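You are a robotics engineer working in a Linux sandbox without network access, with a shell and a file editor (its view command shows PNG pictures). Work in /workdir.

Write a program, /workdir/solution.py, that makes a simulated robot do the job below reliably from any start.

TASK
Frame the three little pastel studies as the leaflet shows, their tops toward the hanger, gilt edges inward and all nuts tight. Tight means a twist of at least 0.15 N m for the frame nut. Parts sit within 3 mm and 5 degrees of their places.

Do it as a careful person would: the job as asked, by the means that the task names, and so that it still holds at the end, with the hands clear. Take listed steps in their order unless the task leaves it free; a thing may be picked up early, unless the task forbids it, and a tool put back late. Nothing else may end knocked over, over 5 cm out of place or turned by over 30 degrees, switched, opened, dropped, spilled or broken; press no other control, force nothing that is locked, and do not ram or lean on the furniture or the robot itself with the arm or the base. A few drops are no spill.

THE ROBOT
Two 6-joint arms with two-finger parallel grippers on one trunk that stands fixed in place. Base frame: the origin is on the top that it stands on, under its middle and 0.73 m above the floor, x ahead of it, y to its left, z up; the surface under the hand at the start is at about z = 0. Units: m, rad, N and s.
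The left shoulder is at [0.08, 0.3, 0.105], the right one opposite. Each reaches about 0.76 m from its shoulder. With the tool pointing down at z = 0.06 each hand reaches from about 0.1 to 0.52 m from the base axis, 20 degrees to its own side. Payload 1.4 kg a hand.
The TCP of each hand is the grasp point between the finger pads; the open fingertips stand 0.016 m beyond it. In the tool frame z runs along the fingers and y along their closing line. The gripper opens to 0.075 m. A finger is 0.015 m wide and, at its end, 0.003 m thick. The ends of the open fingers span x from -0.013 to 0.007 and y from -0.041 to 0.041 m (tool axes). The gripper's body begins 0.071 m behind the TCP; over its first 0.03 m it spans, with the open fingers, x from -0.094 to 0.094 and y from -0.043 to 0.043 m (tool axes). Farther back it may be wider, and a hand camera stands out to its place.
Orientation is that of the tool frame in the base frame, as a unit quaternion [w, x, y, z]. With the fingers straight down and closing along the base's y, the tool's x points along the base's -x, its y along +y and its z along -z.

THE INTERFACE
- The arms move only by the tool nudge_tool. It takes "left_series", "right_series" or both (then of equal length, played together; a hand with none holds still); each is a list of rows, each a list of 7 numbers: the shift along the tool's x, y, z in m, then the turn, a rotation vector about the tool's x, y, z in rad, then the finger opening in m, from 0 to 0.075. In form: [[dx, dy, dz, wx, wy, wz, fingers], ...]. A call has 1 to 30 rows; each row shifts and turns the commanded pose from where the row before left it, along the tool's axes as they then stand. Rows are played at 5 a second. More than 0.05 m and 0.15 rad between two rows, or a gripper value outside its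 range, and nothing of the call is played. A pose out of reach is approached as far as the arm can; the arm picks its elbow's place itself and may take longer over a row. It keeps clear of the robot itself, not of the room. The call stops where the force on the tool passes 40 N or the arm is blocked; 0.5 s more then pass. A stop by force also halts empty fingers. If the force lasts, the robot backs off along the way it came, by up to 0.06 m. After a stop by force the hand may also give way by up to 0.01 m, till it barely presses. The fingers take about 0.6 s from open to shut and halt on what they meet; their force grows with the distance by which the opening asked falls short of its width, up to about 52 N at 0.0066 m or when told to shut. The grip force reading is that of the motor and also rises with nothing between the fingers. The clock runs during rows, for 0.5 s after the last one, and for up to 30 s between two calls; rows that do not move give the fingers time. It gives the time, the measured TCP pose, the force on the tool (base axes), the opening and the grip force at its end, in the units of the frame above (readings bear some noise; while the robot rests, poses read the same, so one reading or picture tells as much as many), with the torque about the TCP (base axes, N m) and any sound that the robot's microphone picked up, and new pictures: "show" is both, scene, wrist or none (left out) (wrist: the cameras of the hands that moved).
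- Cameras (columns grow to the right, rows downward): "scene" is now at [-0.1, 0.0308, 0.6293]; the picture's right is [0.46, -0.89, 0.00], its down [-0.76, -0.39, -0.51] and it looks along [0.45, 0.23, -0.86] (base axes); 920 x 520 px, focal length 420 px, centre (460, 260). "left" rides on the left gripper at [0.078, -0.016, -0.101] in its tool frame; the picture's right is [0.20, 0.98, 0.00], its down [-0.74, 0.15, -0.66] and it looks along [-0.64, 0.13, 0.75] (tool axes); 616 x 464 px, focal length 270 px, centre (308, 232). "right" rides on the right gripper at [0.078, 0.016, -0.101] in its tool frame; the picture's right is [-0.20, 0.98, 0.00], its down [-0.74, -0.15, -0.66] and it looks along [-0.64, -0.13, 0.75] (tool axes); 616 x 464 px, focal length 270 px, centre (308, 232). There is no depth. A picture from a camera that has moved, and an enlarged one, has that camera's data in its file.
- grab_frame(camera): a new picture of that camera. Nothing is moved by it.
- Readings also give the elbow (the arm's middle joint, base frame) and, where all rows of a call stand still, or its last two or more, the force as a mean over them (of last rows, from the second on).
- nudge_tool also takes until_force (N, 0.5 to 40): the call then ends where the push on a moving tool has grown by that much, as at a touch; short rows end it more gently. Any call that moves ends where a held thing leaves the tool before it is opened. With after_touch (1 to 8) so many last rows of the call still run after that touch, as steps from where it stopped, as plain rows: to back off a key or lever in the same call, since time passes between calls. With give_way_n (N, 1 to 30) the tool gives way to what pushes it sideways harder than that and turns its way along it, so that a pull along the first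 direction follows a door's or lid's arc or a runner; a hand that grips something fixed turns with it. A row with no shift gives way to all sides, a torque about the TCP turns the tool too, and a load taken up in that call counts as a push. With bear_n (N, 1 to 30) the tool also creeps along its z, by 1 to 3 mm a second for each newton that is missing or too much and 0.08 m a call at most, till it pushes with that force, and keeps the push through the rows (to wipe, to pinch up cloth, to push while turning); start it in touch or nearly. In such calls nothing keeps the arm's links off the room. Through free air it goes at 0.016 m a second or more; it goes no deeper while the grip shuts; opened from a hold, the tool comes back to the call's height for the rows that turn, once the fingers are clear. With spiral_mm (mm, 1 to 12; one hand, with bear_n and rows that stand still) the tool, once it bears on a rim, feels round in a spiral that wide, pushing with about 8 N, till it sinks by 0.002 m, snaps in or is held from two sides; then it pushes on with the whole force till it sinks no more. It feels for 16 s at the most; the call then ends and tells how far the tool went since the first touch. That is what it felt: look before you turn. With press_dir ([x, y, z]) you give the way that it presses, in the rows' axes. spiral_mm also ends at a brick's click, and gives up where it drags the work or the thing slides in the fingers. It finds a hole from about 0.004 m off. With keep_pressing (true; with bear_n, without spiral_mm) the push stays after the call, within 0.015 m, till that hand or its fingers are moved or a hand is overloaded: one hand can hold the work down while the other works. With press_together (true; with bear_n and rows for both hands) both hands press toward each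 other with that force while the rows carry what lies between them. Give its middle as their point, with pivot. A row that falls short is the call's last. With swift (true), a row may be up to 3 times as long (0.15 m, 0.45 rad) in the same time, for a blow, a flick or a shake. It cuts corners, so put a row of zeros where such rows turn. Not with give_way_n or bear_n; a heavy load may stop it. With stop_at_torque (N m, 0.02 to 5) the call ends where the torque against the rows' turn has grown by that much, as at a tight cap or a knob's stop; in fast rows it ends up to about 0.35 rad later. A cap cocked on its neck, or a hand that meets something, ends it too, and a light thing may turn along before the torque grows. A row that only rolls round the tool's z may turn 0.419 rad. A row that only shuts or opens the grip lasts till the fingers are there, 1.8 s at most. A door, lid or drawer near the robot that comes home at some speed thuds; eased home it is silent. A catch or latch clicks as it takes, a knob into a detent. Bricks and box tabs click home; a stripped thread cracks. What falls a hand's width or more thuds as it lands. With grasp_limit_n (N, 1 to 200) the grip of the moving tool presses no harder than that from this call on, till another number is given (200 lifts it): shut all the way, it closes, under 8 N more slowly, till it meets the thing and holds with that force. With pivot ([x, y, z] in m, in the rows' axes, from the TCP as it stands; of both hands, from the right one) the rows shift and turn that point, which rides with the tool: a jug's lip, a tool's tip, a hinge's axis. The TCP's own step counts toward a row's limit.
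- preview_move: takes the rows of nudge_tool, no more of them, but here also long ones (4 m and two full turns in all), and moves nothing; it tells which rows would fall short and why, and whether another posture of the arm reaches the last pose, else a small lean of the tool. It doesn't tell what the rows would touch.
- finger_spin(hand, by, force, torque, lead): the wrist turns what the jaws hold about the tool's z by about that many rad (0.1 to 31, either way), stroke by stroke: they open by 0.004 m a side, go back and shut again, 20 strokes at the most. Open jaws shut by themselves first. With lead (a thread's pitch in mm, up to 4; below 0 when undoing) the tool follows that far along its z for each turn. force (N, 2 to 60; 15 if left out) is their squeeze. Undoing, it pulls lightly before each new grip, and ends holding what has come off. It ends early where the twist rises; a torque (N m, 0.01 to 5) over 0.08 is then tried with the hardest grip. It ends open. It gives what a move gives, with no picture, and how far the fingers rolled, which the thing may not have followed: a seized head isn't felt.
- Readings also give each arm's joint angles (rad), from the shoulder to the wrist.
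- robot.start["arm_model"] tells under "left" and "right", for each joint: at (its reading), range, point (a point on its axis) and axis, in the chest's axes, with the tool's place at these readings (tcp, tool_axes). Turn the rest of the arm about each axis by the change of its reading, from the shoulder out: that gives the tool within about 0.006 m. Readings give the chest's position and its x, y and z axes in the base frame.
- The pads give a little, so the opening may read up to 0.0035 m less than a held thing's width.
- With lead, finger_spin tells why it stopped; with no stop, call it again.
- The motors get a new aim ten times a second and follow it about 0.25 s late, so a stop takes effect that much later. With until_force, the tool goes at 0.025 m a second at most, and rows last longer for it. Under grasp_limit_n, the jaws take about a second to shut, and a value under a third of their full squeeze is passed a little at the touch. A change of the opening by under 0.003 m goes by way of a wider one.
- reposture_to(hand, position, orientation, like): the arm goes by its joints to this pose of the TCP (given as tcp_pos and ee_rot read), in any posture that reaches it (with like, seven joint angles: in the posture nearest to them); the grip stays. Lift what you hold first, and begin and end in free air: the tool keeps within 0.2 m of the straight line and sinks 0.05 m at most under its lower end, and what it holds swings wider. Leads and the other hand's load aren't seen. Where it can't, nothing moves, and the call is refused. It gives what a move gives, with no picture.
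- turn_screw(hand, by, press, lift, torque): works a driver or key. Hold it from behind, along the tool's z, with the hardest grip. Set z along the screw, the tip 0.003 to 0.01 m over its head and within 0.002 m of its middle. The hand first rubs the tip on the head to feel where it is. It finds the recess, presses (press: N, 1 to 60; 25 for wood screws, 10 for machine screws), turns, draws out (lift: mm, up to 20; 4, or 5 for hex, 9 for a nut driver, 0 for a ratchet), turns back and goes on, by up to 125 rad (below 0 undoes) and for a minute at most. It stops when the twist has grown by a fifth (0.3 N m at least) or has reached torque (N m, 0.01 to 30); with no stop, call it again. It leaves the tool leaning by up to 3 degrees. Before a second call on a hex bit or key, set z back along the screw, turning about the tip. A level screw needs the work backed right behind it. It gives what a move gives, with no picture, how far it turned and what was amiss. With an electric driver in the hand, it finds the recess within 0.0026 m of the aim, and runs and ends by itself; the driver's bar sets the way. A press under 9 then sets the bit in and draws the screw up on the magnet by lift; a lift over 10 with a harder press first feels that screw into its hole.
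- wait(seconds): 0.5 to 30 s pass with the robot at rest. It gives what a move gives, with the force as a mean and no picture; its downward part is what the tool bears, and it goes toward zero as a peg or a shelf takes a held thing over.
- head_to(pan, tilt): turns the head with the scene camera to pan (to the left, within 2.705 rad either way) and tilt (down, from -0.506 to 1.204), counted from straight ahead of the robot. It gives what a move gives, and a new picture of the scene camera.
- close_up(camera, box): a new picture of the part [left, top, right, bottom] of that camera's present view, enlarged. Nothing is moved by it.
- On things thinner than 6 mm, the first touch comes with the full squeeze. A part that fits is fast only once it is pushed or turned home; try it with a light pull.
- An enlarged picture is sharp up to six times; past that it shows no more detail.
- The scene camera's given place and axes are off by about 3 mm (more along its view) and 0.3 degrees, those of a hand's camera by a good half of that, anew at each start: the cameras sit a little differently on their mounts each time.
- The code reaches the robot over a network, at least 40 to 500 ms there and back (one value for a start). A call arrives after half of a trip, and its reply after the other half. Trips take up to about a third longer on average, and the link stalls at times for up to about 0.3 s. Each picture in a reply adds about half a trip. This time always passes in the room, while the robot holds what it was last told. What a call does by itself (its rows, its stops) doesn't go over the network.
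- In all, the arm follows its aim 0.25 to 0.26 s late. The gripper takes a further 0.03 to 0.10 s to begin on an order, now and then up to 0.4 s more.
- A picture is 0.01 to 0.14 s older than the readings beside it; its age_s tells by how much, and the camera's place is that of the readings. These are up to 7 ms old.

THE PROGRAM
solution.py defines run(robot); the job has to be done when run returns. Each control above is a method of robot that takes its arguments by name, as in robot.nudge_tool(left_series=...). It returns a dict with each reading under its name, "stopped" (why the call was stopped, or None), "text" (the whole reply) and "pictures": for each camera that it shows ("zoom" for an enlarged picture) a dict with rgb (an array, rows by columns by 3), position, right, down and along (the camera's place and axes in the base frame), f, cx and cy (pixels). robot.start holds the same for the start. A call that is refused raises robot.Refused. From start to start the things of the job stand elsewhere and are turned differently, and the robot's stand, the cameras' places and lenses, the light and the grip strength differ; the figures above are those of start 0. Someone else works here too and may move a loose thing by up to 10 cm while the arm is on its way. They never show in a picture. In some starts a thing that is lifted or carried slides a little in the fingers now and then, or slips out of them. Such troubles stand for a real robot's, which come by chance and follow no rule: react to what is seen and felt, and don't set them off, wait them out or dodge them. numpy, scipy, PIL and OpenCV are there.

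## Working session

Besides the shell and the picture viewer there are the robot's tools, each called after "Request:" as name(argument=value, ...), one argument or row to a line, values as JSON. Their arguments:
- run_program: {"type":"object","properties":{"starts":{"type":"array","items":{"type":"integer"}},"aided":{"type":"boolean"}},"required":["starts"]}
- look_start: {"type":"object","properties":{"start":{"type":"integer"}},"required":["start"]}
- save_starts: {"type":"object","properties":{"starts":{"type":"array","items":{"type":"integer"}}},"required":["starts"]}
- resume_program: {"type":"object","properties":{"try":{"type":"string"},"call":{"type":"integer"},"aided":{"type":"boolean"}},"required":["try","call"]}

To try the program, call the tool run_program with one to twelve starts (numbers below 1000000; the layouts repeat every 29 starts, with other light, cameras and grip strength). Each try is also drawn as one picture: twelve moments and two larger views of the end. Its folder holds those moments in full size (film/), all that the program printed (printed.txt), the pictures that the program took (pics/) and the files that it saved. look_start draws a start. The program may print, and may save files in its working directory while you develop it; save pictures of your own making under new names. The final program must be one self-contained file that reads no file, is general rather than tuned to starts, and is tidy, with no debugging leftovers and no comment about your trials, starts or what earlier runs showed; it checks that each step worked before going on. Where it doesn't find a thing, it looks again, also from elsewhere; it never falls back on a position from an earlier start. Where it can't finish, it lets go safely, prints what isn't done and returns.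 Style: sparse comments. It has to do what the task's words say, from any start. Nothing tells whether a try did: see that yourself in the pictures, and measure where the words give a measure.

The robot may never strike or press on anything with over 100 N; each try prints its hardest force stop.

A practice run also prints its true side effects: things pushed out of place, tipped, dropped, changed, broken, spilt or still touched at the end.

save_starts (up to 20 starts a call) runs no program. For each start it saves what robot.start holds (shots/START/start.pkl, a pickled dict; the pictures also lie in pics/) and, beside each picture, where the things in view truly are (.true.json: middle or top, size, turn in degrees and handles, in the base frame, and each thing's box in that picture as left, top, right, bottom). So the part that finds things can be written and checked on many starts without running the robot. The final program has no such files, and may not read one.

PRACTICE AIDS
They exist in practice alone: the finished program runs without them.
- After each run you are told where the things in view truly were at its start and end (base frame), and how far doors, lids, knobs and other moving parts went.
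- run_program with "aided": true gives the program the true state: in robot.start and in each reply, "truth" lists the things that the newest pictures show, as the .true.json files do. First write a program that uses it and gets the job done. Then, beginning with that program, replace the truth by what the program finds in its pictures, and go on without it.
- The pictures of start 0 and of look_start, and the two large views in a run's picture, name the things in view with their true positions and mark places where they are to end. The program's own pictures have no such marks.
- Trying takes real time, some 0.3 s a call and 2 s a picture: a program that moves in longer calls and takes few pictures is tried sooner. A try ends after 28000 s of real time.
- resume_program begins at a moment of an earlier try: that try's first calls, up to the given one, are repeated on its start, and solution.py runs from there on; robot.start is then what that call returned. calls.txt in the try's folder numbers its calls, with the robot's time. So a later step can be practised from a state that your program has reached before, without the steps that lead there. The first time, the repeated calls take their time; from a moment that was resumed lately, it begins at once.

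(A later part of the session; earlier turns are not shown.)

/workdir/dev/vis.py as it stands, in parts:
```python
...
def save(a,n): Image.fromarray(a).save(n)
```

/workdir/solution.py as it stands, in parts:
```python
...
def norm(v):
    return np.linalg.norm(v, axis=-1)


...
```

Request:
run_program(
  starts=[170,171,173,176,179,180,181,193,196,198],
  aided=false,
)

```text
start 170: the program ran to its end; ended at 2037 s after 1308 calls; force stops 0; side effects: none; picture: runs/059_start170/film.png
truly, at the start (base frame, m): frame back middle [0.504, 0.128, 0.039], turned 180.0 degrees; little hill study middle [0.392, 0.283, 0.017], turned 180.0 degrees; little birch study middle [0.548, 0.282, 0.017], turned 180.0 degrees; little pear study middle [0.47, 0.282, 0.017], turned 180.0 degrees; long spacer middle [0.735, 0.297, 0.018], turned 180.0 degrees; short spacer middle [0.211, 0.062, 0.018], turned -90.0 degrees; long moulding middle [0.324, 0.126, 0.016], turned -90.0 degrees; short moulding middle [0.212, 0.232, 0.016], turned -90.0 degrees; long spacer middle [0.734, 0.249, 0.018], turned 180.0 degrees; short spacer middle [0.156, 0.062, 0.018], turned -90.0 degrees; long moulding middle [0.268, 0.126, 0.016], turned -90.0 degrees; short moulding middle [0.157, 0.232, 0.016], turned -90.0 degrees; glazing sheet middle [0.753, 0.023, 0.036], turned -90.0 degrees; frame nut middle [0.749, 0.199, 0.016], turned 180.0 degrees; frame nut middle [0.689, 0.199, 0.016], turned 180.0 degrees; frame nut middle [0.325, 0.301, 0.016], turned 180.0 degrees
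truly, at the end (base frame, m): frame back middle [0.311, 0.163, 0.039], turned -151.0 degrees; little hill study middle [0.37, 0.208, 0.026], turned -151.0 degrees; little birch study middle [0.305, 0.172, 0.026], turned -151.0 degrees; little pear study middle [0.241, 0.136, 0.026], turned -150.0 degrees; long spacer middle [0.273, 0.232, 0.03], turned -151.0 degrees; short spacer middle [0.415, 0.234, 0.03], turned -61.0 degrees; long moulding middle [0.339, 0.114, 0.049], turned 29.0 degrees; short moulding middle [0.197, 0.112, 0.049], turned -60.0 degrees; long spacer middle [0.339, 0.113, 0.03], turned -151.0 degrees; short spacer middle [0.197, 0.112, 0.03], turned -61.0 degrees; long moulding middle [0.272, 0.233, 0.049], turned -151.0 degrees; short moulding middle [0.414, 0.234, 0.049], turned 119.0 degrees; glazing sheet middle [0.306, 0.174, 0.04], turned -151.0 degrees; frame nut middle [0.448, 0.175, 0.063], turned -80.0 degrees; frame nut middle [0.381, 0.294, 0.063], turned 137.0 degrees; frame nut middle [0.23, 0.052, 0.063], turned 56.0 degrees
Setback: the long spacer did not follow
Setback: lost sight of the long spacer in the hand
The studies are framed and all four nuts are tight.

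start 171: the program ran to its end; ended at 2483 s after 1683 calls; force stops 0; side effects: none; picture: runs/059_start171/film.png
truly, at the start (base frame, m): frame back middle [0.505, 0.141, 0.039], turned -178.0 degrees; little hill study middle [0.388, 0.291, 0.017], turned -178.0 degrees; little birch study middle [0.544, 0.296, 0.017], turned -178.0 degrees; little pear study middle [0.466, 0.294, 0.017], turned -178.0 degrees; long spacer middle [0.73, 0.317, 0.018], turned -178.0 degrees; short spacer middle [0.215, 0.064, 0.018], turned -88.0 degrees; long moulding middle [0.325, 0.133, 0.016], turned -88.0 degrees; short moulding middle [0.21, 0.234, 0.016], turned -88.0 degrees; long spacer middle [0.731, 0.269, 0.018], turned -178.0 degrees; short spacer middle [0.16, 0.063, 0.018], turned -88.0 degrees; long moulding middle [0.269, 0.131, 0.016], turned -88.0 degrees; short moulding middle [0.155, 0.233, 0.016], turned -88.0 degrees; glazing sheet middle [0.758, 0.045, 0.036], turned -88.0 degrees; frame nut middle [0.748, 0.22, 0.016], turned -178.0 degrees; frame nut middle [0.688, 0.218, 0.016], turned -178.0 degrees; frame nut middle [0.32, 0.307, 0.016], turned -178.0 degrees
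truly, at the end (base frame, m): frame back middle [0.316, 0.179, 0.039], turned -127.0 degrees; little hill study middle [0.352, 0.244, 0.026], turned -127.0 degrees; little birch study middle [0.306, 0.185, 0.026], turned -127.0 degrees; little pear study middle [0.261, 0.127, 0.026], turned -127.0 degrees; long spacer middle [0.253, 0.227, 0.03], turned -127.0 degrees; short spacer middle [0.383, 0.285, 0.03], turned -37.0 degrees; long moulding middle [0.361, 0.145, 0.049], turned 53.0 degrees; short moulding middle [0.23, 0.086, 0.05], turned -37.0 degrees; long spacer middle [0.361, 0.144, 0.03], turned -127.0 degrees; short spacer middle [0.231, 0.086, 0.03], turned 143.0 degrees; long moulding middle [0.252, 0.227, 0.049], turned -127.0 degrees; short moulding middle [0.382, 0.285, 0.049], turned 143.0 degrees; glazing sheet middle [0.307, 0.186, 0.04], turned -127.0 degrees; frame nut middle [0.437, 0.244, 0.063], turned 142.0 degrees; frame nut middle [0.329, 0.326, 0.063], turned -53.0 degrees; frame nut middle [0.177, 0.128, 0.064], turned -45.0 degrees
Setback: the nut does not get tight
Setback: the nut does not get tight
Setback: the nut does not get tight
The studies are framed and all four nuts are tight.

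start 173: the program ran to its end; ended at 2097 s after 1338 calls; force stops 0; side effects: none; picture: runs/059_start173/film.png
truly, at the start (base frame, m): frame back middle [0.504, 0.132, 0.039], turned 179.0 degrees; little hill study middle [0.394, 0.288, 0.017], turned 179.0 degrees; little birch study middle [0.55, 0.285, 0.017], turned 179.0 degrees; little pear study middle [0.472, 0.286, 0.017], turned 179.0 degrees; long spacer middle [0.737, 0.299, 0.018], turned 179.0 degrees; short spacer middle [0.211, 0.068, 0.018], turned -91.0 degrees; long moulding middle [0.324, 0.132, 0.016], turned -91.0 degrees; short moulding middle [0.214, 0.238, 0.016], turned -91.0 degrees; long spacer middle [0.736, 0.251, 0.018], turned 179.0 degrees; short spacer middle [0.156, 0.069, 0.018], turned -91.0 degrees; long moulding middle [0.268, 0.133, 0.016], turned -91.0 degrees; short moulding middle [0.159, 0.239, 0.016], turned -91.0 degrees; glazing sheet middle [0.753, 0.025, 0.036], turned -91.0 degrees; frame nut middle [0.751, 0.2, 0.016], turned 179.0 degrees; frame nut middle [0.691, 0.201, 0.016], turned 179.0 degrees; frame nut middle [0.327, 0.307, 0.016], turned 179.0 degrees
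truly, at the end (base frame, m): frame back middle [0.303, 0.186, 0.039], turned -165.0 degrees; little hill study middle [0.371, 0.215, 0.026], turned -165.0 degrees; little birch study middle [0.299, 0.197, 0.026], turned -165.0 degrees; little pear study middle [0.227, 0.179, 0.026], turned -165.0 degrees; long spacer middle [0.282, 0.263, 0.03], turned -165.0 degrees; short spacer middle [0.421, 0.229, 0.03], turned -75.0 degrees; long moulding middle [0.317, 0.132, 0.049], turned 15.0 degrees; short moulding middle [0.179, 0.165, 0.049], turned -75.0 degrees; long spacer middle [0.316, 0.132, 0.03], turned -165.0 degrees; short spacer middle [0.178, 0.166, 0.03], turned -75.0 degrees; long moulding middle [0.283, 0.263, 0.049], turned -165.0 degrees; short moulding middle [0.42, 0.229, 0.049], turned 105.0 degrees; glazing sheet middle [0.3, 0.198, 0.04], turned -165.0 degrees; frame nut middle [0.438, 0.163, 0.063], turned 124.0 degrees; frame nut middle [0.403, 0.295, 0.063], turned 142.0 degrees; frame nut middle [0.162, 0.232, 0.063], turned -37.0 degrees
The studies are framed and all four nuts are tight.

start 176: the program ran to its end; ended at 2221 s after 1585 calls; force stops 0; side effects: none; picture: runs/059_start176/film.png
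truly, at the start (base frame, m): frame back middle [0.515, 0.138, 0.039], turned -177.0 degrees; little hill study middle [0.395, 0.286, 0.017], turned -177.0 degrees; little birch study middle [0.551, 0.293, 0.017], turned -177.0 degrees; little pear study middle [0.473, 0.289, 0.017], turned -177.0 degrees; long spacer middle [0.737, 0.317, 0.018], turned -177.0 degrees; short spacer middle [0.226, 0.056, 0.018], turned -87.0 degrees; long moulding middle [0.335, 0.126, 0.016], turned -87.0 degrees; short moulding middle [0.218, 0.226, 0.016], turned -87.0 degrees; long spacer middle [0.739, 0.269, 0.018], turned -177.0 degrees; short spacer middle [0.171, 0.053, 0.018], turned -87.0 degrees; long moulding middle [0.279, 0.123, 0.016], turned -87.0 degrees; short moulding middle [0.163, 0.223, 0.016], turned -87.0 degrees; glazing sheet middle [0.769, 0.045, 0.036], turned -87.0 degrees; frame nut middle [0.756, 0.22, 0.016], turned -177.0 degrees; frame nut middle [0.696, 0.217, 0.016], turned -177.0 degrees; frame nut middle [0.327, 0.301, 0.016], turned -177.0 degrees
truly, at the end (base frame, m): frame back middle [0.334, 0.175, 0.039], turned -140.0 degrees; little hill study middle [0.384, 0.231, 0.026], turned -140.0 degrees; little birch study middle [0.327, 0.184, 0.026], turned -140.0 degrees; little pear study middle [0.269, 0.137, 0.026], turned -140.0 degrees; long spacer middle [0.283, 0.236, 0.03], turned -140.0 degrees; short spacer middle [0.423, 0.264, 0.03], turned -50.0 degrees; long moulding middle [0.37, 0.132, 0.049], turned 40.0 degrees; short moulding middle [0.23, 0.104, 0.049], turned -50.0 degrees; long spacer middle [0.37, 0.132, 0.03], turned -140.0 degrees; short spacer middle [0.229, 0.104, 0.03], turned 130.0 degrees; long moulding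 middle [0.282, 0.236, 0.049], turned -140.0 degrees; short moulding middle [0.422, 0.264, 0.049], turned 130.0 degrees; glazing sheet middle [0.326, 0.184, 0.04], turned -140.0 degrees; frame nut middle [0.466, 0.212, 0.063], turned 177.0 degrees; frame nut middle [0.379, 0.316, 0.063], turned -68.0 degrees; frame nut middle [0.274, 0.052, 0.063], turned -74.0 degrees
Setback: the long spacer is not where it was
Setback: the short moulding does not go on
The studies are framed and all four nuts are tight.

start 179: the program ran to its end; ended at 2523 s after 1512 calls; force stops 0; side effects: none; picture: runs/059_start179/film.png
truly, at the start (base frame, m): frame back middle [0.503, 0.122, 0.039], turned 178.0 degrees; little hill study middle [0.395, 0.279, 0.017], turned 178.0 degrees; little birch study middle [0.551, 0.273, 0.017], turned 178.0 degrees; little pear study middle [0.473, 0.276, 0.017], turned 178.0 degrees; long spacer middle [0.739, 0.283, 0.018], turned 178.0 degrees; short spacer middle [0.208, 0.064, 0.018], turned -92.0 degrees; long moulding middle [0.323, 0.124, 0.016], turned -92.0 degrees; short moulding middle [0.215, 0.233, 0.016], turned -92.0 degrees; long spacer middle [0.737, 0.235, 0.018], turned 178.0 degrees; short spacer middle [0.153, 0.066, 0.018], turned -92.0 degrees; long moulding middle [0.267, 0.126, 0.016], turned -92.0 degrees; short moulding middle [0.16, 0.235, 0.016], turned -92.0 degrees; glazing sheet middle [0.749, 0.009, 0.036], turned -92.0 degrees; frame nut middle [0.75, 0.184, 0.016], turned 178.0 degrees; frame nut middle [0.69, 0.186, 0.016], turned 178.0 degrees; frame nut middle [0.329, 0.299, 0.016], turned 178.0 degrees
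truly, at the end (base frame, m): frame back middle [0.34, 0.169, 0.039], turned -127.0 degrees; little hill study middle [0.375, 0.234, 0.026], turned -127.0 degrees; little birch study middle [0.33, 0.176, 0.026], turned -127.0 degrees; little pear study middle [0.285, 0.117, 0.026], turned -127.0 degrees; long spacer middle [0.276, 0.217, 0.03], turned -127.0 degrees; short spacer middle [0.254, 0.077, 0.03], turned 143.0 degrees; long moulding middle [0.385, 0.135, 0.049], turned 53.0 degrees; short moulding middle [0.255, 0.076, 0.049], turned -37.0 degrees; long spacer middle [0.384, 0.135, 0.03], turned -127.0 degrees; short spacer middle [0.407, 0.276, 0.03], turned -37.0 degrees; long moulding middle [0.276, 0.217, 0.049], turned -127.0 degrees; short moulding middle [0.406, 0.275, 0.049], turned 143.0 degrees; glazing sheet middle [0.33, 0.176, 0.04], turned -127.0 degrees; frame nut middle [0.461, 0.234, 0.063], turned 150.0 degrees; frame nut middle [0.353, 0.317, 0.063], turned -30.0 degrees; frame nut middle [0.201, 0.118, 0.063], turned -67.0 degrees
Setback: the nut has moved
The studies are framed and all four nuts are tight.

start 180: the program ran to its end; ended at 1969 s after 1217 calls; force stops 1, the hardest at 40 N; side effects: none; picture: runs/059_start180/film.png
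truly, at the start (base frame, m): frame back middle [0.519, 0.138, 0.039], turned 178.0 degrees; little hill study middle [0.412, 0.295, 0.017], turned 178.0 degrees; little birch study middle [0.568, 0.289, 0.017], turned 178.0 degrees; little pear study middle [0.49, 0.292, 0.017], turned 178.0 degrees; long spacer middle [0.755, 0.298, 0.018], turned 178.0 degrees; short spacer middle [0.224, 0.08, 0.018], turned -92.0 degrees; long moulding middle [0.339, 0.141, 0.016], turned -92.0 degrees; short moulding middle [0.231, 0.25, 0.016], turned -92.0 degrees; long spacer middle [0.753, 0.25, 0.018], turned 178.0 degrees; short spacer middle [0.169, 0.082, 0.018], turned -92.0 degrees; long moulding middle [0.283, 0.143, 0.016], turned -92.0 degrees; short moulding middle [0.176, 0.252, 0.016], turned -92.0 degrees; glazing sheet middle [0.765, 0.025, 0.036], turned -92.0 degrees; frame nut middle [0.766, 0.2, 0.016], turned 178.0 degrees; frame nut middle [0.706, 0.202, 0.016], turned 178.0 degrees; frame nut middle [0.345, 0.316, 0.016], turned 178.0 degrees
truly, at the end (base frame, m): frame back middle [0.344, 0.172, 0.039], turned -137.0 degrees; little hill study middle [0.39, 0.231, 0.026], turned -137.0 degrees; little birch study middle [0.335, 0.181, 0.026], turned -137.0 degrees; little pear study middle [0.282, 0.131, 0.026], turned -137.0 degrees; long spacer middle [0.383, 0.131, 0.03], turned -137.0 degrees; short spacer middle [0.427, 0.267, 0.03], turned -47.0 degrees; long moulding middle [0.29, 0.231, 0.049], turned -137.0 degrees; short moulding middle [0.246, 0.095, 0.049], turned -47.0 degrees; long spacer middle [0.289, 0.23, 0.03], turned -137.0 degrees; short spacer middle [0.245, 0.095, 0.03], turned -47.0 degrees; long moulding middle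 [0.383, 0.132, 0.049], turned 43.0 degrees; short moulding middle [0.427, 0.266, 0.049], turned 133.0 degrees; glazing sheet middle [0.336, 0.182, 0.04], turned -137.0 degrees; frame nut middle [0.474, 0.217, 0.063], turned 107.0 degrees; frame nut middle [0.381, 0.316, 0.063], turned 124.0 degrees; frame nut middle [0.199, 0.144, 0.063], turned -37.0 degrees
Setback: no free way
Setback: the arm stopped: stopped in row 11 (left hand): the force on the tool passed its limit at 40 N (the readings are from after the stop); the commanded pose is now the measured one
The studies are framed and all four nuts are tight.

start 181: the program ran to its end; ended at 1943 s after 1292 calls; force stops 0; side effects: none; picture: runs/059_start181/film.png
truly, at the start (base frame, m): frame back middle [0.504, 0.137, 0.039], turned 178.0 degrees; little hill study middle [0.397, 0.295, 0.017], turned 178.0 degrees; little birch study middle [0.553, 0.289, 0.017], turned 178.0 degrees; little pear study middle [0.475, 0.292, 0.017], turned 178.0 degrees; long spacer middle [0.741, 0.298, 0.018], turned 178.0 degrees; short spacer middle [0.21, 0.08, 0.018], turned -92.0 degrees; long moulding middle [0.324, 0.141, 0.016], turned -92.0 degrees; short moulding middle [0.216, 0.25, 0.016], turned -92.0 degrees; long spacer middle [0.739, 0.25, 0.018], turned 178.0 degrees; short spacer middle [0.155, 0.082, 0.018], turned -92.0 degrees; long moulding middle [0.268, 0.143, 0.016], turned -92.0 degrees; short moulding middle [0.162, 0.252, 0.016], turned -92.0 degrees; glazing sheet middle [0.75, 0.024, 0.036], turned -92.0 degrees; frame nut middle [0.752, 0.199, 0.016], turned 178.0 degrees; frame nut middle [0.692, 0.202, 0.016], turned 178.0 degrees; frame nut middle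 [0.331, 0.315, 0.016], turned 178.0 degrees
truly, at the end (base frame, m): frame back middle [0.305, 0.163, 0.039], turned -157.0 degrees; little hill study middle [0.369, 0.201, 0.026], turned -157.0 degrees; little birch study middle [0.301, 0.173, 0.026], turned -157.0 degrees; little pear study middle [0.232, 0.144, 0.026], turned -157.0 degrees; long spacer middle [0.274, 0.236, 0.03], turned -157.0 degrees; short spacer middle [0.417, 0.222, 0.03], turned -67.0 degrees; long moulding middle [0.327, 0.111, 0.049], turned 23.0 degrees; short moulding middle [0.185, 0.125, 0.049], turned -68.0 degrees; long spacer middle [0.327, 0.111, 0.03], turned -157.0 degrees; short spacer middle [0.185, 0.125, 0.03], turned -67.0 degrees; long moulding middle [0.275, 0.236, 0.049], turned -157.0 degrees; short moulding middle [0.416, 0.222, 0.049], turned 112.0 degrees; glazing sheet middle [0.301, 0.174, 0.04], turned -157.0 degrees; frame nut middle [0.442, 0.159, 0.063], turned 123.0 degrees; frame nut middle [0.39, 0.285, 0.063], turned 121.0 degrees; frame nut middle [0.212, 0.062, 0.063], turned -17.0 degrees
The studies are framed and all four nuts are tight.

start 193: the program ran to its end; ended at 2412 s after 1344 calls; force stops 0; side effects: none; picture: runs/059_start193/film.png
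truly, at the start (base frame, m): frame back middle [0.509, 0.13, 0.039], turned -179.0 degrees; little hill study middle [0.394, 0.282, 0.017], turned -179.0 degrees; little birch study middle [0.55, 0.284, 0.017], turned -179.0 degrees; little pear study middle [0.472, 0.283, 0.017], turned -179.0 degrees; long spacer middle [0.736, 0.303, 0.018], turned -179.0 degrees; short spacer middle [0.218, 0.058, 0.018], turned -89.0 degrees; long moulding middle [0.329, 0.124, 0.016], turned -89.0 degrees; short moulding middle [0.215, 0.228, 0.016], turned -89.0 degrees; long spacer middle [0.737, 0.255, 0.018], turned -179.0 degrees; short spacer middle [0.163, 0.057, 0.018], turned -89.0 degrees; long moulding middle [0.273, 0.124, 0.016], turned -89.0 degrees; short moulding middle [0.16, 0.227, 0.016], turned -89.0 degrees; glazing sheet middle [0.76, 0.03, 0.036], turned -89.0 degrees; frame nut middle [0.753, 0.205, 0.016], turned -179.0 degrees; frame nut middle [0.693, 0.204, 0.016], turned -179.0 degrees; frame nut middle [0.326, 0.299, 0.016], turned -179.0 degrees
truly, at the end (base frame, m): frame back middle [0.337, 0.16, 0.039], turned -139.0 degrees; little hill study middle [0.386, 0.216, 0.026], turned -139.0 degrees; little birch study middle [0.329, 0.168, 0.026], turned -140.0 degrees; little pear study middle [0.272, 0.12, 0.026], turned -139.0 degrees; long spacer middle [0.285, 0.22, 0.03], turned -139.0 degrees; short spacer middle [0.425, 0.249, 0.03], turned -50.0 degrees; long moulding middle [0.373, 0.117, 0.049], turned 41.0 degrees; short moulding middle [0.234, 0.087, 0.049], turned -49.0 degrees; long spacer middle [0.373, 0.117, 0.03], turned -139.0 degrees; short spacer middle [0.234, 0.087, 0.03], turned -49.0 degrees; long moulding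 middle [0.285, 0.22, 0.049], turned -139.0 degrees; short moulding middle [0.424, 0.249, 0.049], turned 130.0 degrees; glazing sheet middle [0.329, 0.169, 0.04], turned -139.0 degrees; frame nut middle [0.468, 0.198, 0.063], turned 135.0 degrees; frame nut middle [0.38, 0.301, 0.063], turned -71.0 degrees; frame nut middle [0.19, 0.139, 0.063], turned 59.0 degrees
The studies are framed and all four nuts are tight.

start 196: the program ran to its end; ended at 2047 s after 1253 calls; force stops 0; side effects: none; picture: runs/059_start196/film.png
truly, at the start (base frame, m): frame back middle [0.507, 0.128, 0.039], turned 180.0 degrees; little hill study middle [0.395, 0.282, 0.017], turned 180.0 degrees; little birch study middle [0.551, 0.281, 0.017], turned 180.0 degrees; little pear study middle [0.473, 0.282, 0.017], turned 180.0 degrees; long spacer middle [0.738, 0.296, 0.018], turned 180.0 degrees; short spacer middle [0.215, 0.061, 0.018], turned -90.0 degrees; long moulding middle [0.327, 0.126, 0.016], turned -90.0 degrees; short moulding middle [0.216, 0.231, 0.016], turned -90.0 degrees; long spacer middle [0.738, 0.248, 0.018], turned 180.0 degrees; short spacer middle [0.16, 0.062, 0.018], turned -90.0 degrees; long moulding middle [0.271, 0.126, 0.016], turned -90.0 degrees; short moulding middle [0.161, 0.232, 0.016], turned -90.0 degrees; glazing sheet middle [0.756, 0.022, 0.036], turned -90.0 degrees; frame nut middle [0.753, 0.198, 0.016], turned 180.0 degrees; frame nut middle [0.693, 0.198, 0.016], turned 180.0 degrees; frame nut middle [0.328, 0.301, 0.016], turned 180.0 degrees
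truly, at the end (base frame, m): frame back middle [0.316, 0.168, 0.039], turned -132.0 degrees; little hill study middle [0.357, 0.23, 0.026], turned -132.0 degrees; little birch study middle [0.307, 0.176, 0.026], turned -132.0 degrees; little pear study middle [0.257, 0.12, 0.026], turned -132.0 degrees; long spacer middle [0.257, 0.222, 0.03], turned -132.0 degrees; short spacer middle [0.392, 0.269, 0.03], turned -42.0 degrees; long moulding middle [0.358, 0.131, 0.049], turned 48.0 degrees; short moulding middle [0.224, 0.083, 0.049], turned -42.0 degrees; long spacer middle [0.358, 0.13, 0.03], turned -132.0 degrees; short spacer middle [0.224, 0.082, 0.03], turned -42.0 degrees; long moulding middle [0.257, 0.221, 0.049], turned -132.0 degrees; short moulding middle [0.391, 0.269, 0.049], turned 138.0 degrees; glazing sheet middle [0.308, 0.176, 0.04], turned -132.0 degrees; frame nut middle [0.341, 0.314, 0.063], turned 148.0 degrees; frame nut middle [0.442, 0.223, 0.063], turned 125.0 degrees; frame nut middle [0.174, 0.128, 0.063], turned -58.0 degrees
The studies are framed and all four nuts are tight.

start 198: the program ran to its end; ended at 3436 s after 2165 calls; force stops 0; side effects: none; picture: runs/059_start198/film.png
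truly, at the start (base frame, m): frame back middle [0.524, 0.143, 0.039], turned -180.0 degrees; little hill study middle [0.41, 0.296, 0.017], turned -180.0 degrees; little birch study middle [0.566, 0.297, 0.017], turned -180.0 degrees; little pear study middle [0.488, 0.297, 0.017], turned -180.0 degrees; long spacer middle [0.752, 0.315, 0.018], turned -180.0 degrees; short spacer middle [0.232, 0.073, 0.018], turned -90.0 degrees; long moulding middle [0.344, 0.138, 0.016], turned -90.0 degrees; short moulding middle [0.231, 0.243, 0.016], turned -90.0 degrees; long spacer middle [0.753, 0.267, 0.018], turned -180.0 degrees; short spacer middle [0.177, 0.072, 0.018], turned -90.0 degrees; long moulding middle [0.288, 0.138, 0.016], turned -90.0 degrees; short moulding middle [0.176, 0.242, 0.016], turned -90.0 degrees; glazing sheet middle [0.775, 0.042, 0.036], turned -90.0 degrees; frame nut middle [0.768, 0.217, 0.016], turned -180.0 degrees; frame nut middle [0.708, 0.216, 0.016], turned -180.0 degrees; frame nut middle [0.342, 0.313, 0.016], turned -180.0 degrees
truly, at the end (base frame, m): frame back middle [0.312, 0.183, 0.039], turned -84.0 degrees; little hill study middle [0.292, 0.254, 0.026], turned -84.0 degrees; little birch study middle [0.301, 0.181, 0.026], turned -84.0 degrees; little pear study middle [0.309, 0.107, 0.026], turned -84.0 degrees; long spacer middle [0.233, 0.174, 0.03], turned -83.0 degrees; short spacer middle [0.286, 0.305, 0.03], turned 6.0 degrees; long moulding middle [0.232, 0.174, 0.049], turned -83.0 degrees; short moulding middle [0.314, 0.058, 0.049], turned 6.0 degrees; long spacer middle [0.368, 0.189, 0.03], turned -83.0 degrees; short spacer middle [0.315, 0.057, 0.03], turned 6.0 degrees; long moulding middle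 [0.368, 0.189, 0.049], turned 97.0 degrees; short moulding middle [0.286, 0.306, 0.049], turned -174.0 degrees; glazing sheet middle [0.3, 0.182, 0.04], turned -83.0 degrees; frame nut middle [0.382, 0.065, 0.063], turned 130.0 degrees; frame nut middle [0.247, 0.05, 0.063], turned -81.0 degrees; frame nut middle [0.354, 0.313, 0.063], turned -92.0 degrees
Setback: the long moulding does not go on
Setback: the arm stopped: stopped in row 8 (left hand): the held thing left the tool; the commanded pose is now the measured one
Setback: lost sight of the nut in the hand
Setback: the nut does not go on
The studies are framed and all four nuts are tight.
```

```bash
cd /workdir; cmp solution.py runs/059_start198/solution.py && echo "file unchanged"; timeout 60 python3 - <<'E'
from PIL import Image, ImageDraw
import glob,os,numpy as np
T={170:(-151,[370,208,305,172,241,136,273,232,415,234,339,114,197,112,339,113,197,112,272,233,414,234,306,174,448,175,381,294,230,52]),
171:(-127,[352,244,306,185,261,127,253,227,383,285,361,145,230,86,361,144,231,86,252,227,382,285,307,186,437,244,329,326,177,128]),
173:(-165,[371,215,299,197,227,179,282,263,421,229,317,132,179,165,316,132,178,166,283,263,420,229,300,198,438,163,403,295,162,232]),
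176:(-140,[384,231,327,184,269,137,283,236,423,264,370,132,230,104,370,132,229,104,282,236,422,264,326,184,466,212,379,316,274,52]),
179:(-127,[375,234,330,176,285,117,276,217,254,77,385,135,255,76,384,135,407,276,276,217,406,275,330,176,461,234,353,317,201,118]),
180:(-137,[390,231,335,181,282,131,383,131,427,267,290,231,246,95,289,230,245,95,383,132,427,266,336,182,474,217,381,316,199,144]),
181:(-157,[369,201,301,173,232,144,274,236,417,222,327,111,185,125,327,111,185,125,275,236,416,222,301,174,442,159,390,285,212,62]),
193:(-139,[386,216,329,168,272,120,285,220,425,249,373,117,234,87,373,117,234,87,285,220,424,249,329,169,468,198,380,301,190,139]),
196:(-132,[357,230,307,176,257,120,257,222,392,269,358,131,224,83,358,130,224,82,257,221,391,269,308,176,341,314,442,223,174,128]),
198:(-84,[292,254,301,181,309,107,233,174,286,305,232,174,314,58,368,189,315,57,368,189,286,306,300,182,382,65,247,50,354,313])}
S=np.array([(x,0) for x in(-74,0,74,-125,125)]+[(0,68),(0,-68)]+[(x,y) for x in(-125,125) for y in(-68,68)],float)
for s,(a,v) in T.items():
    P=np.reshape(v,(-1,2)).astype(float); c=P[-3:]; o=(c[:,None]+c[None])[np.unravel_index(np.linalg.norm(c[:,None]-c[None],axis=2).argmax(),(3,3))]/2
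    best=min(np.linalg.norm(((P-o)@np.array([[np.cos(t),-np.sin(t)],[np.sin(t),np.cos(t)]]))[:,None]-S,axis=2).min(1).max() for t in np.radians(a+np.linspace(-.5,.5,11)))
    print(s,'worst offset %.1f mm'%best)
M=Image.new('RGB',(3*640,4*362))
for k,r in enumerate(sorted(glob.glob('runs/059_*'))):
    f=sorted(glob.glob(r+'/pics/*_zoom.png'),key=lambda f:int(os.path.basename(f).split('_')[0]))[-1]
    im=Image.open(f).convert('RGB').resize((640,362)); ImageDraw.Draw(im).text((4,4),r,fill=(255,0,0)); M.paste(im,((k%3)*640,(k//3)*362))
M.save('/tmp/ta/ends59.png')
f=sorted(glob.glob('runs/059_start171/pics/*_zoom.png'),key=lambda f:int(os.path.basename(f).split('_')[0]))[-1]
Image.open(f).convert('RGB').resize((1610,910),Image.LANCZOS).save('/tmp/ta/e171.png')
E
```

```text
file unchanged
170 worst offset 1.1 mm
171 worst offset 1.4 mm
173 worst offset 1.4 mm
176 worst offset 1.2 mm
179 worst offset 1.2 mm
180 worst offset 1.6 mm
181 worst offset 1.2 mm
193 worst offset 1.2 mm
196 worst offset 1.5 mm
198 worst offset 1.0 mm
```

View /tmp/ta/ends59.png

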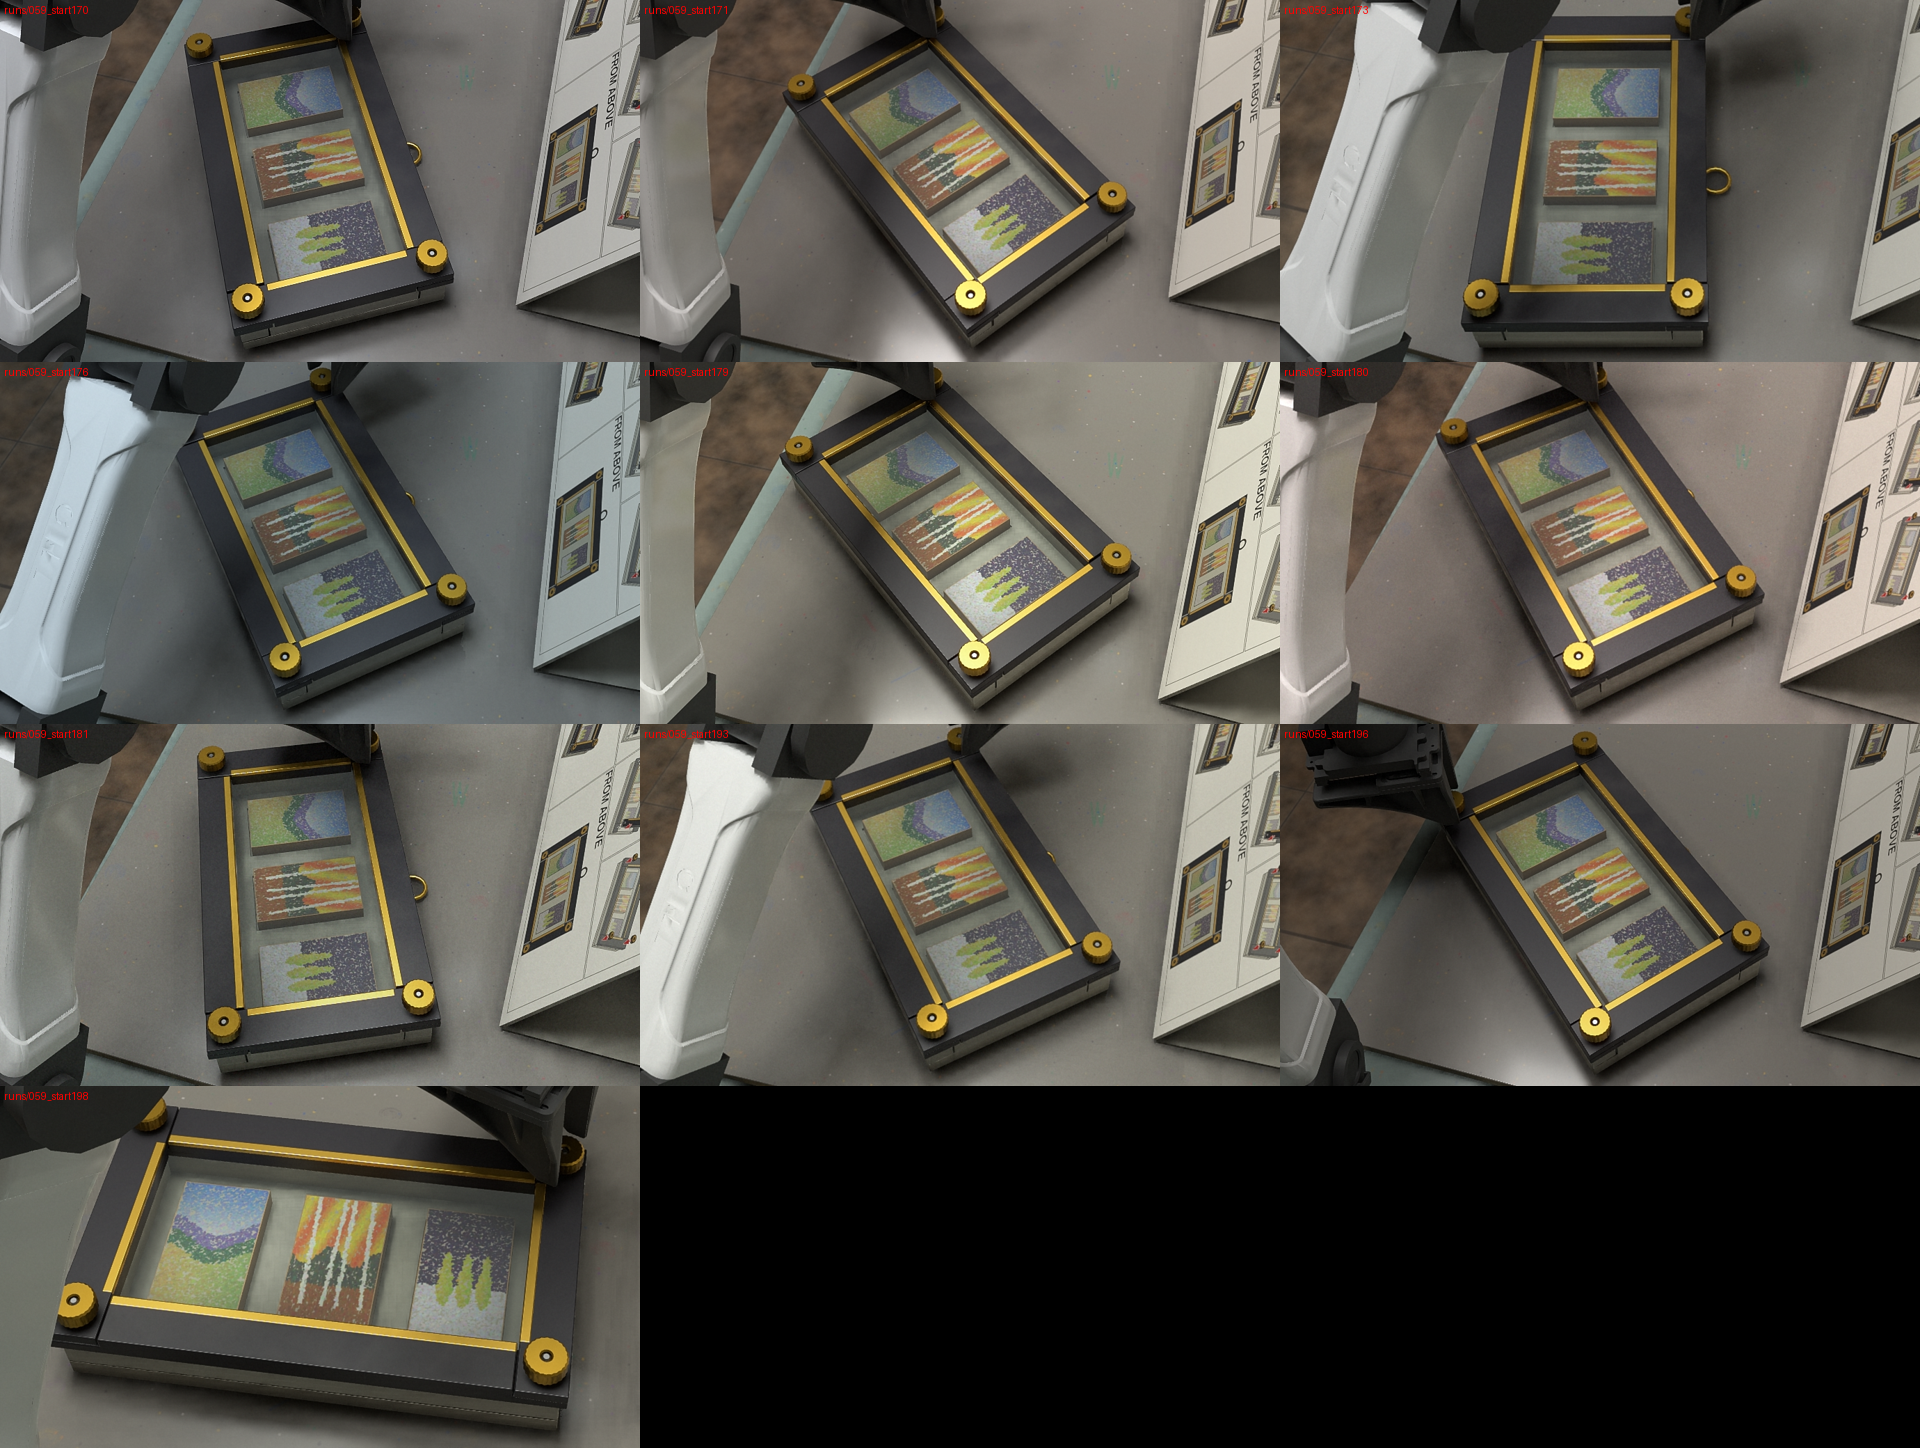

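View /tmp/ta/e171.png

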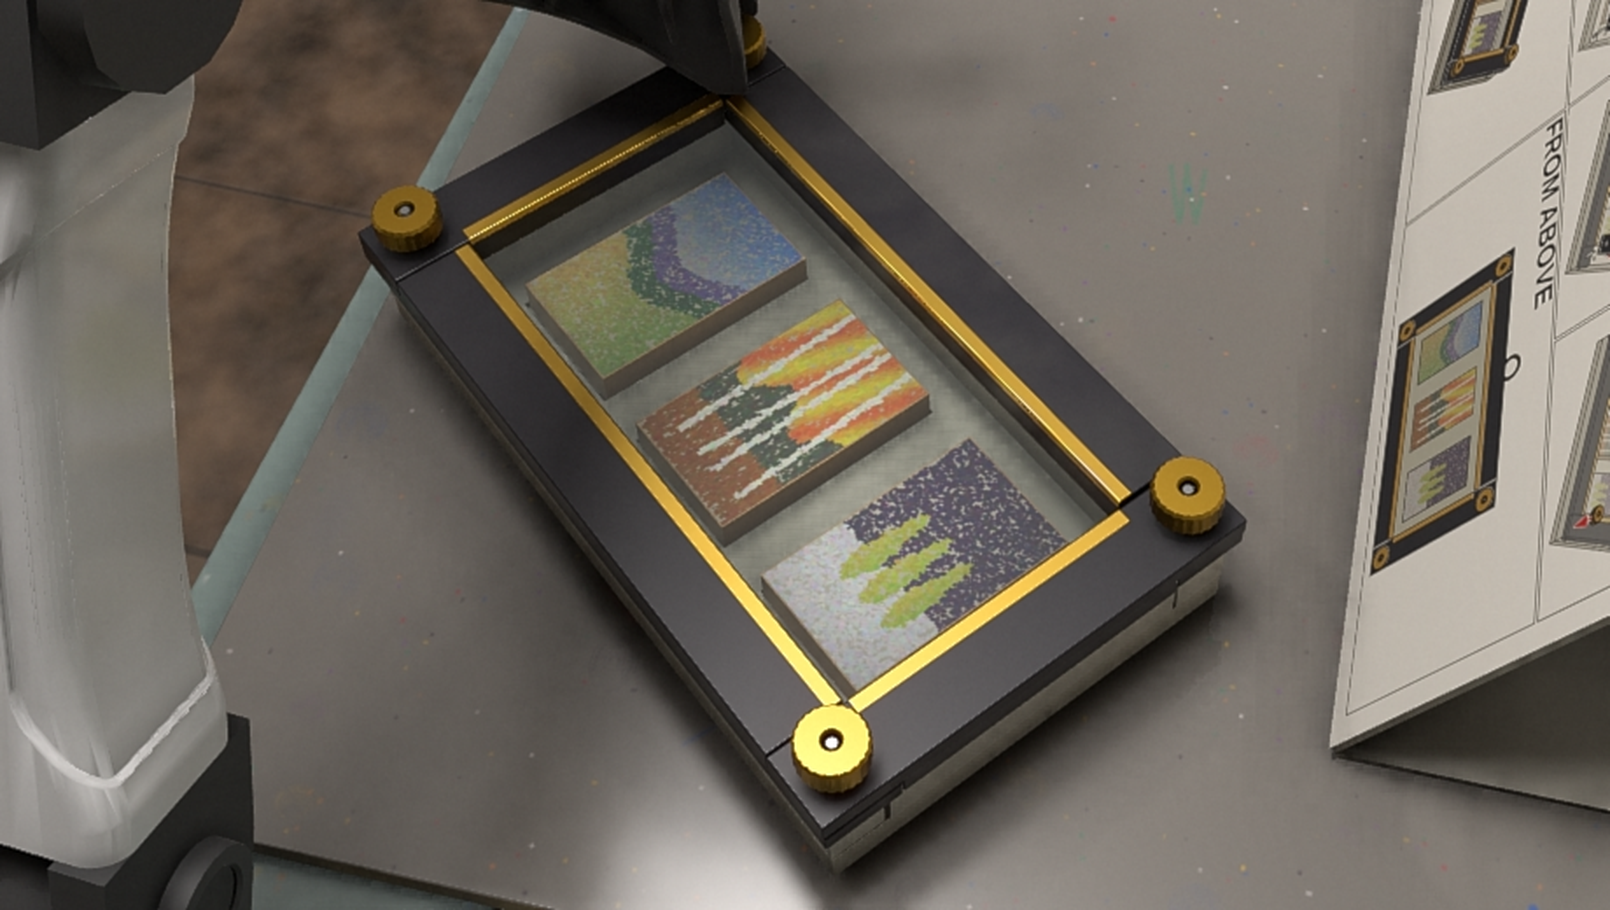

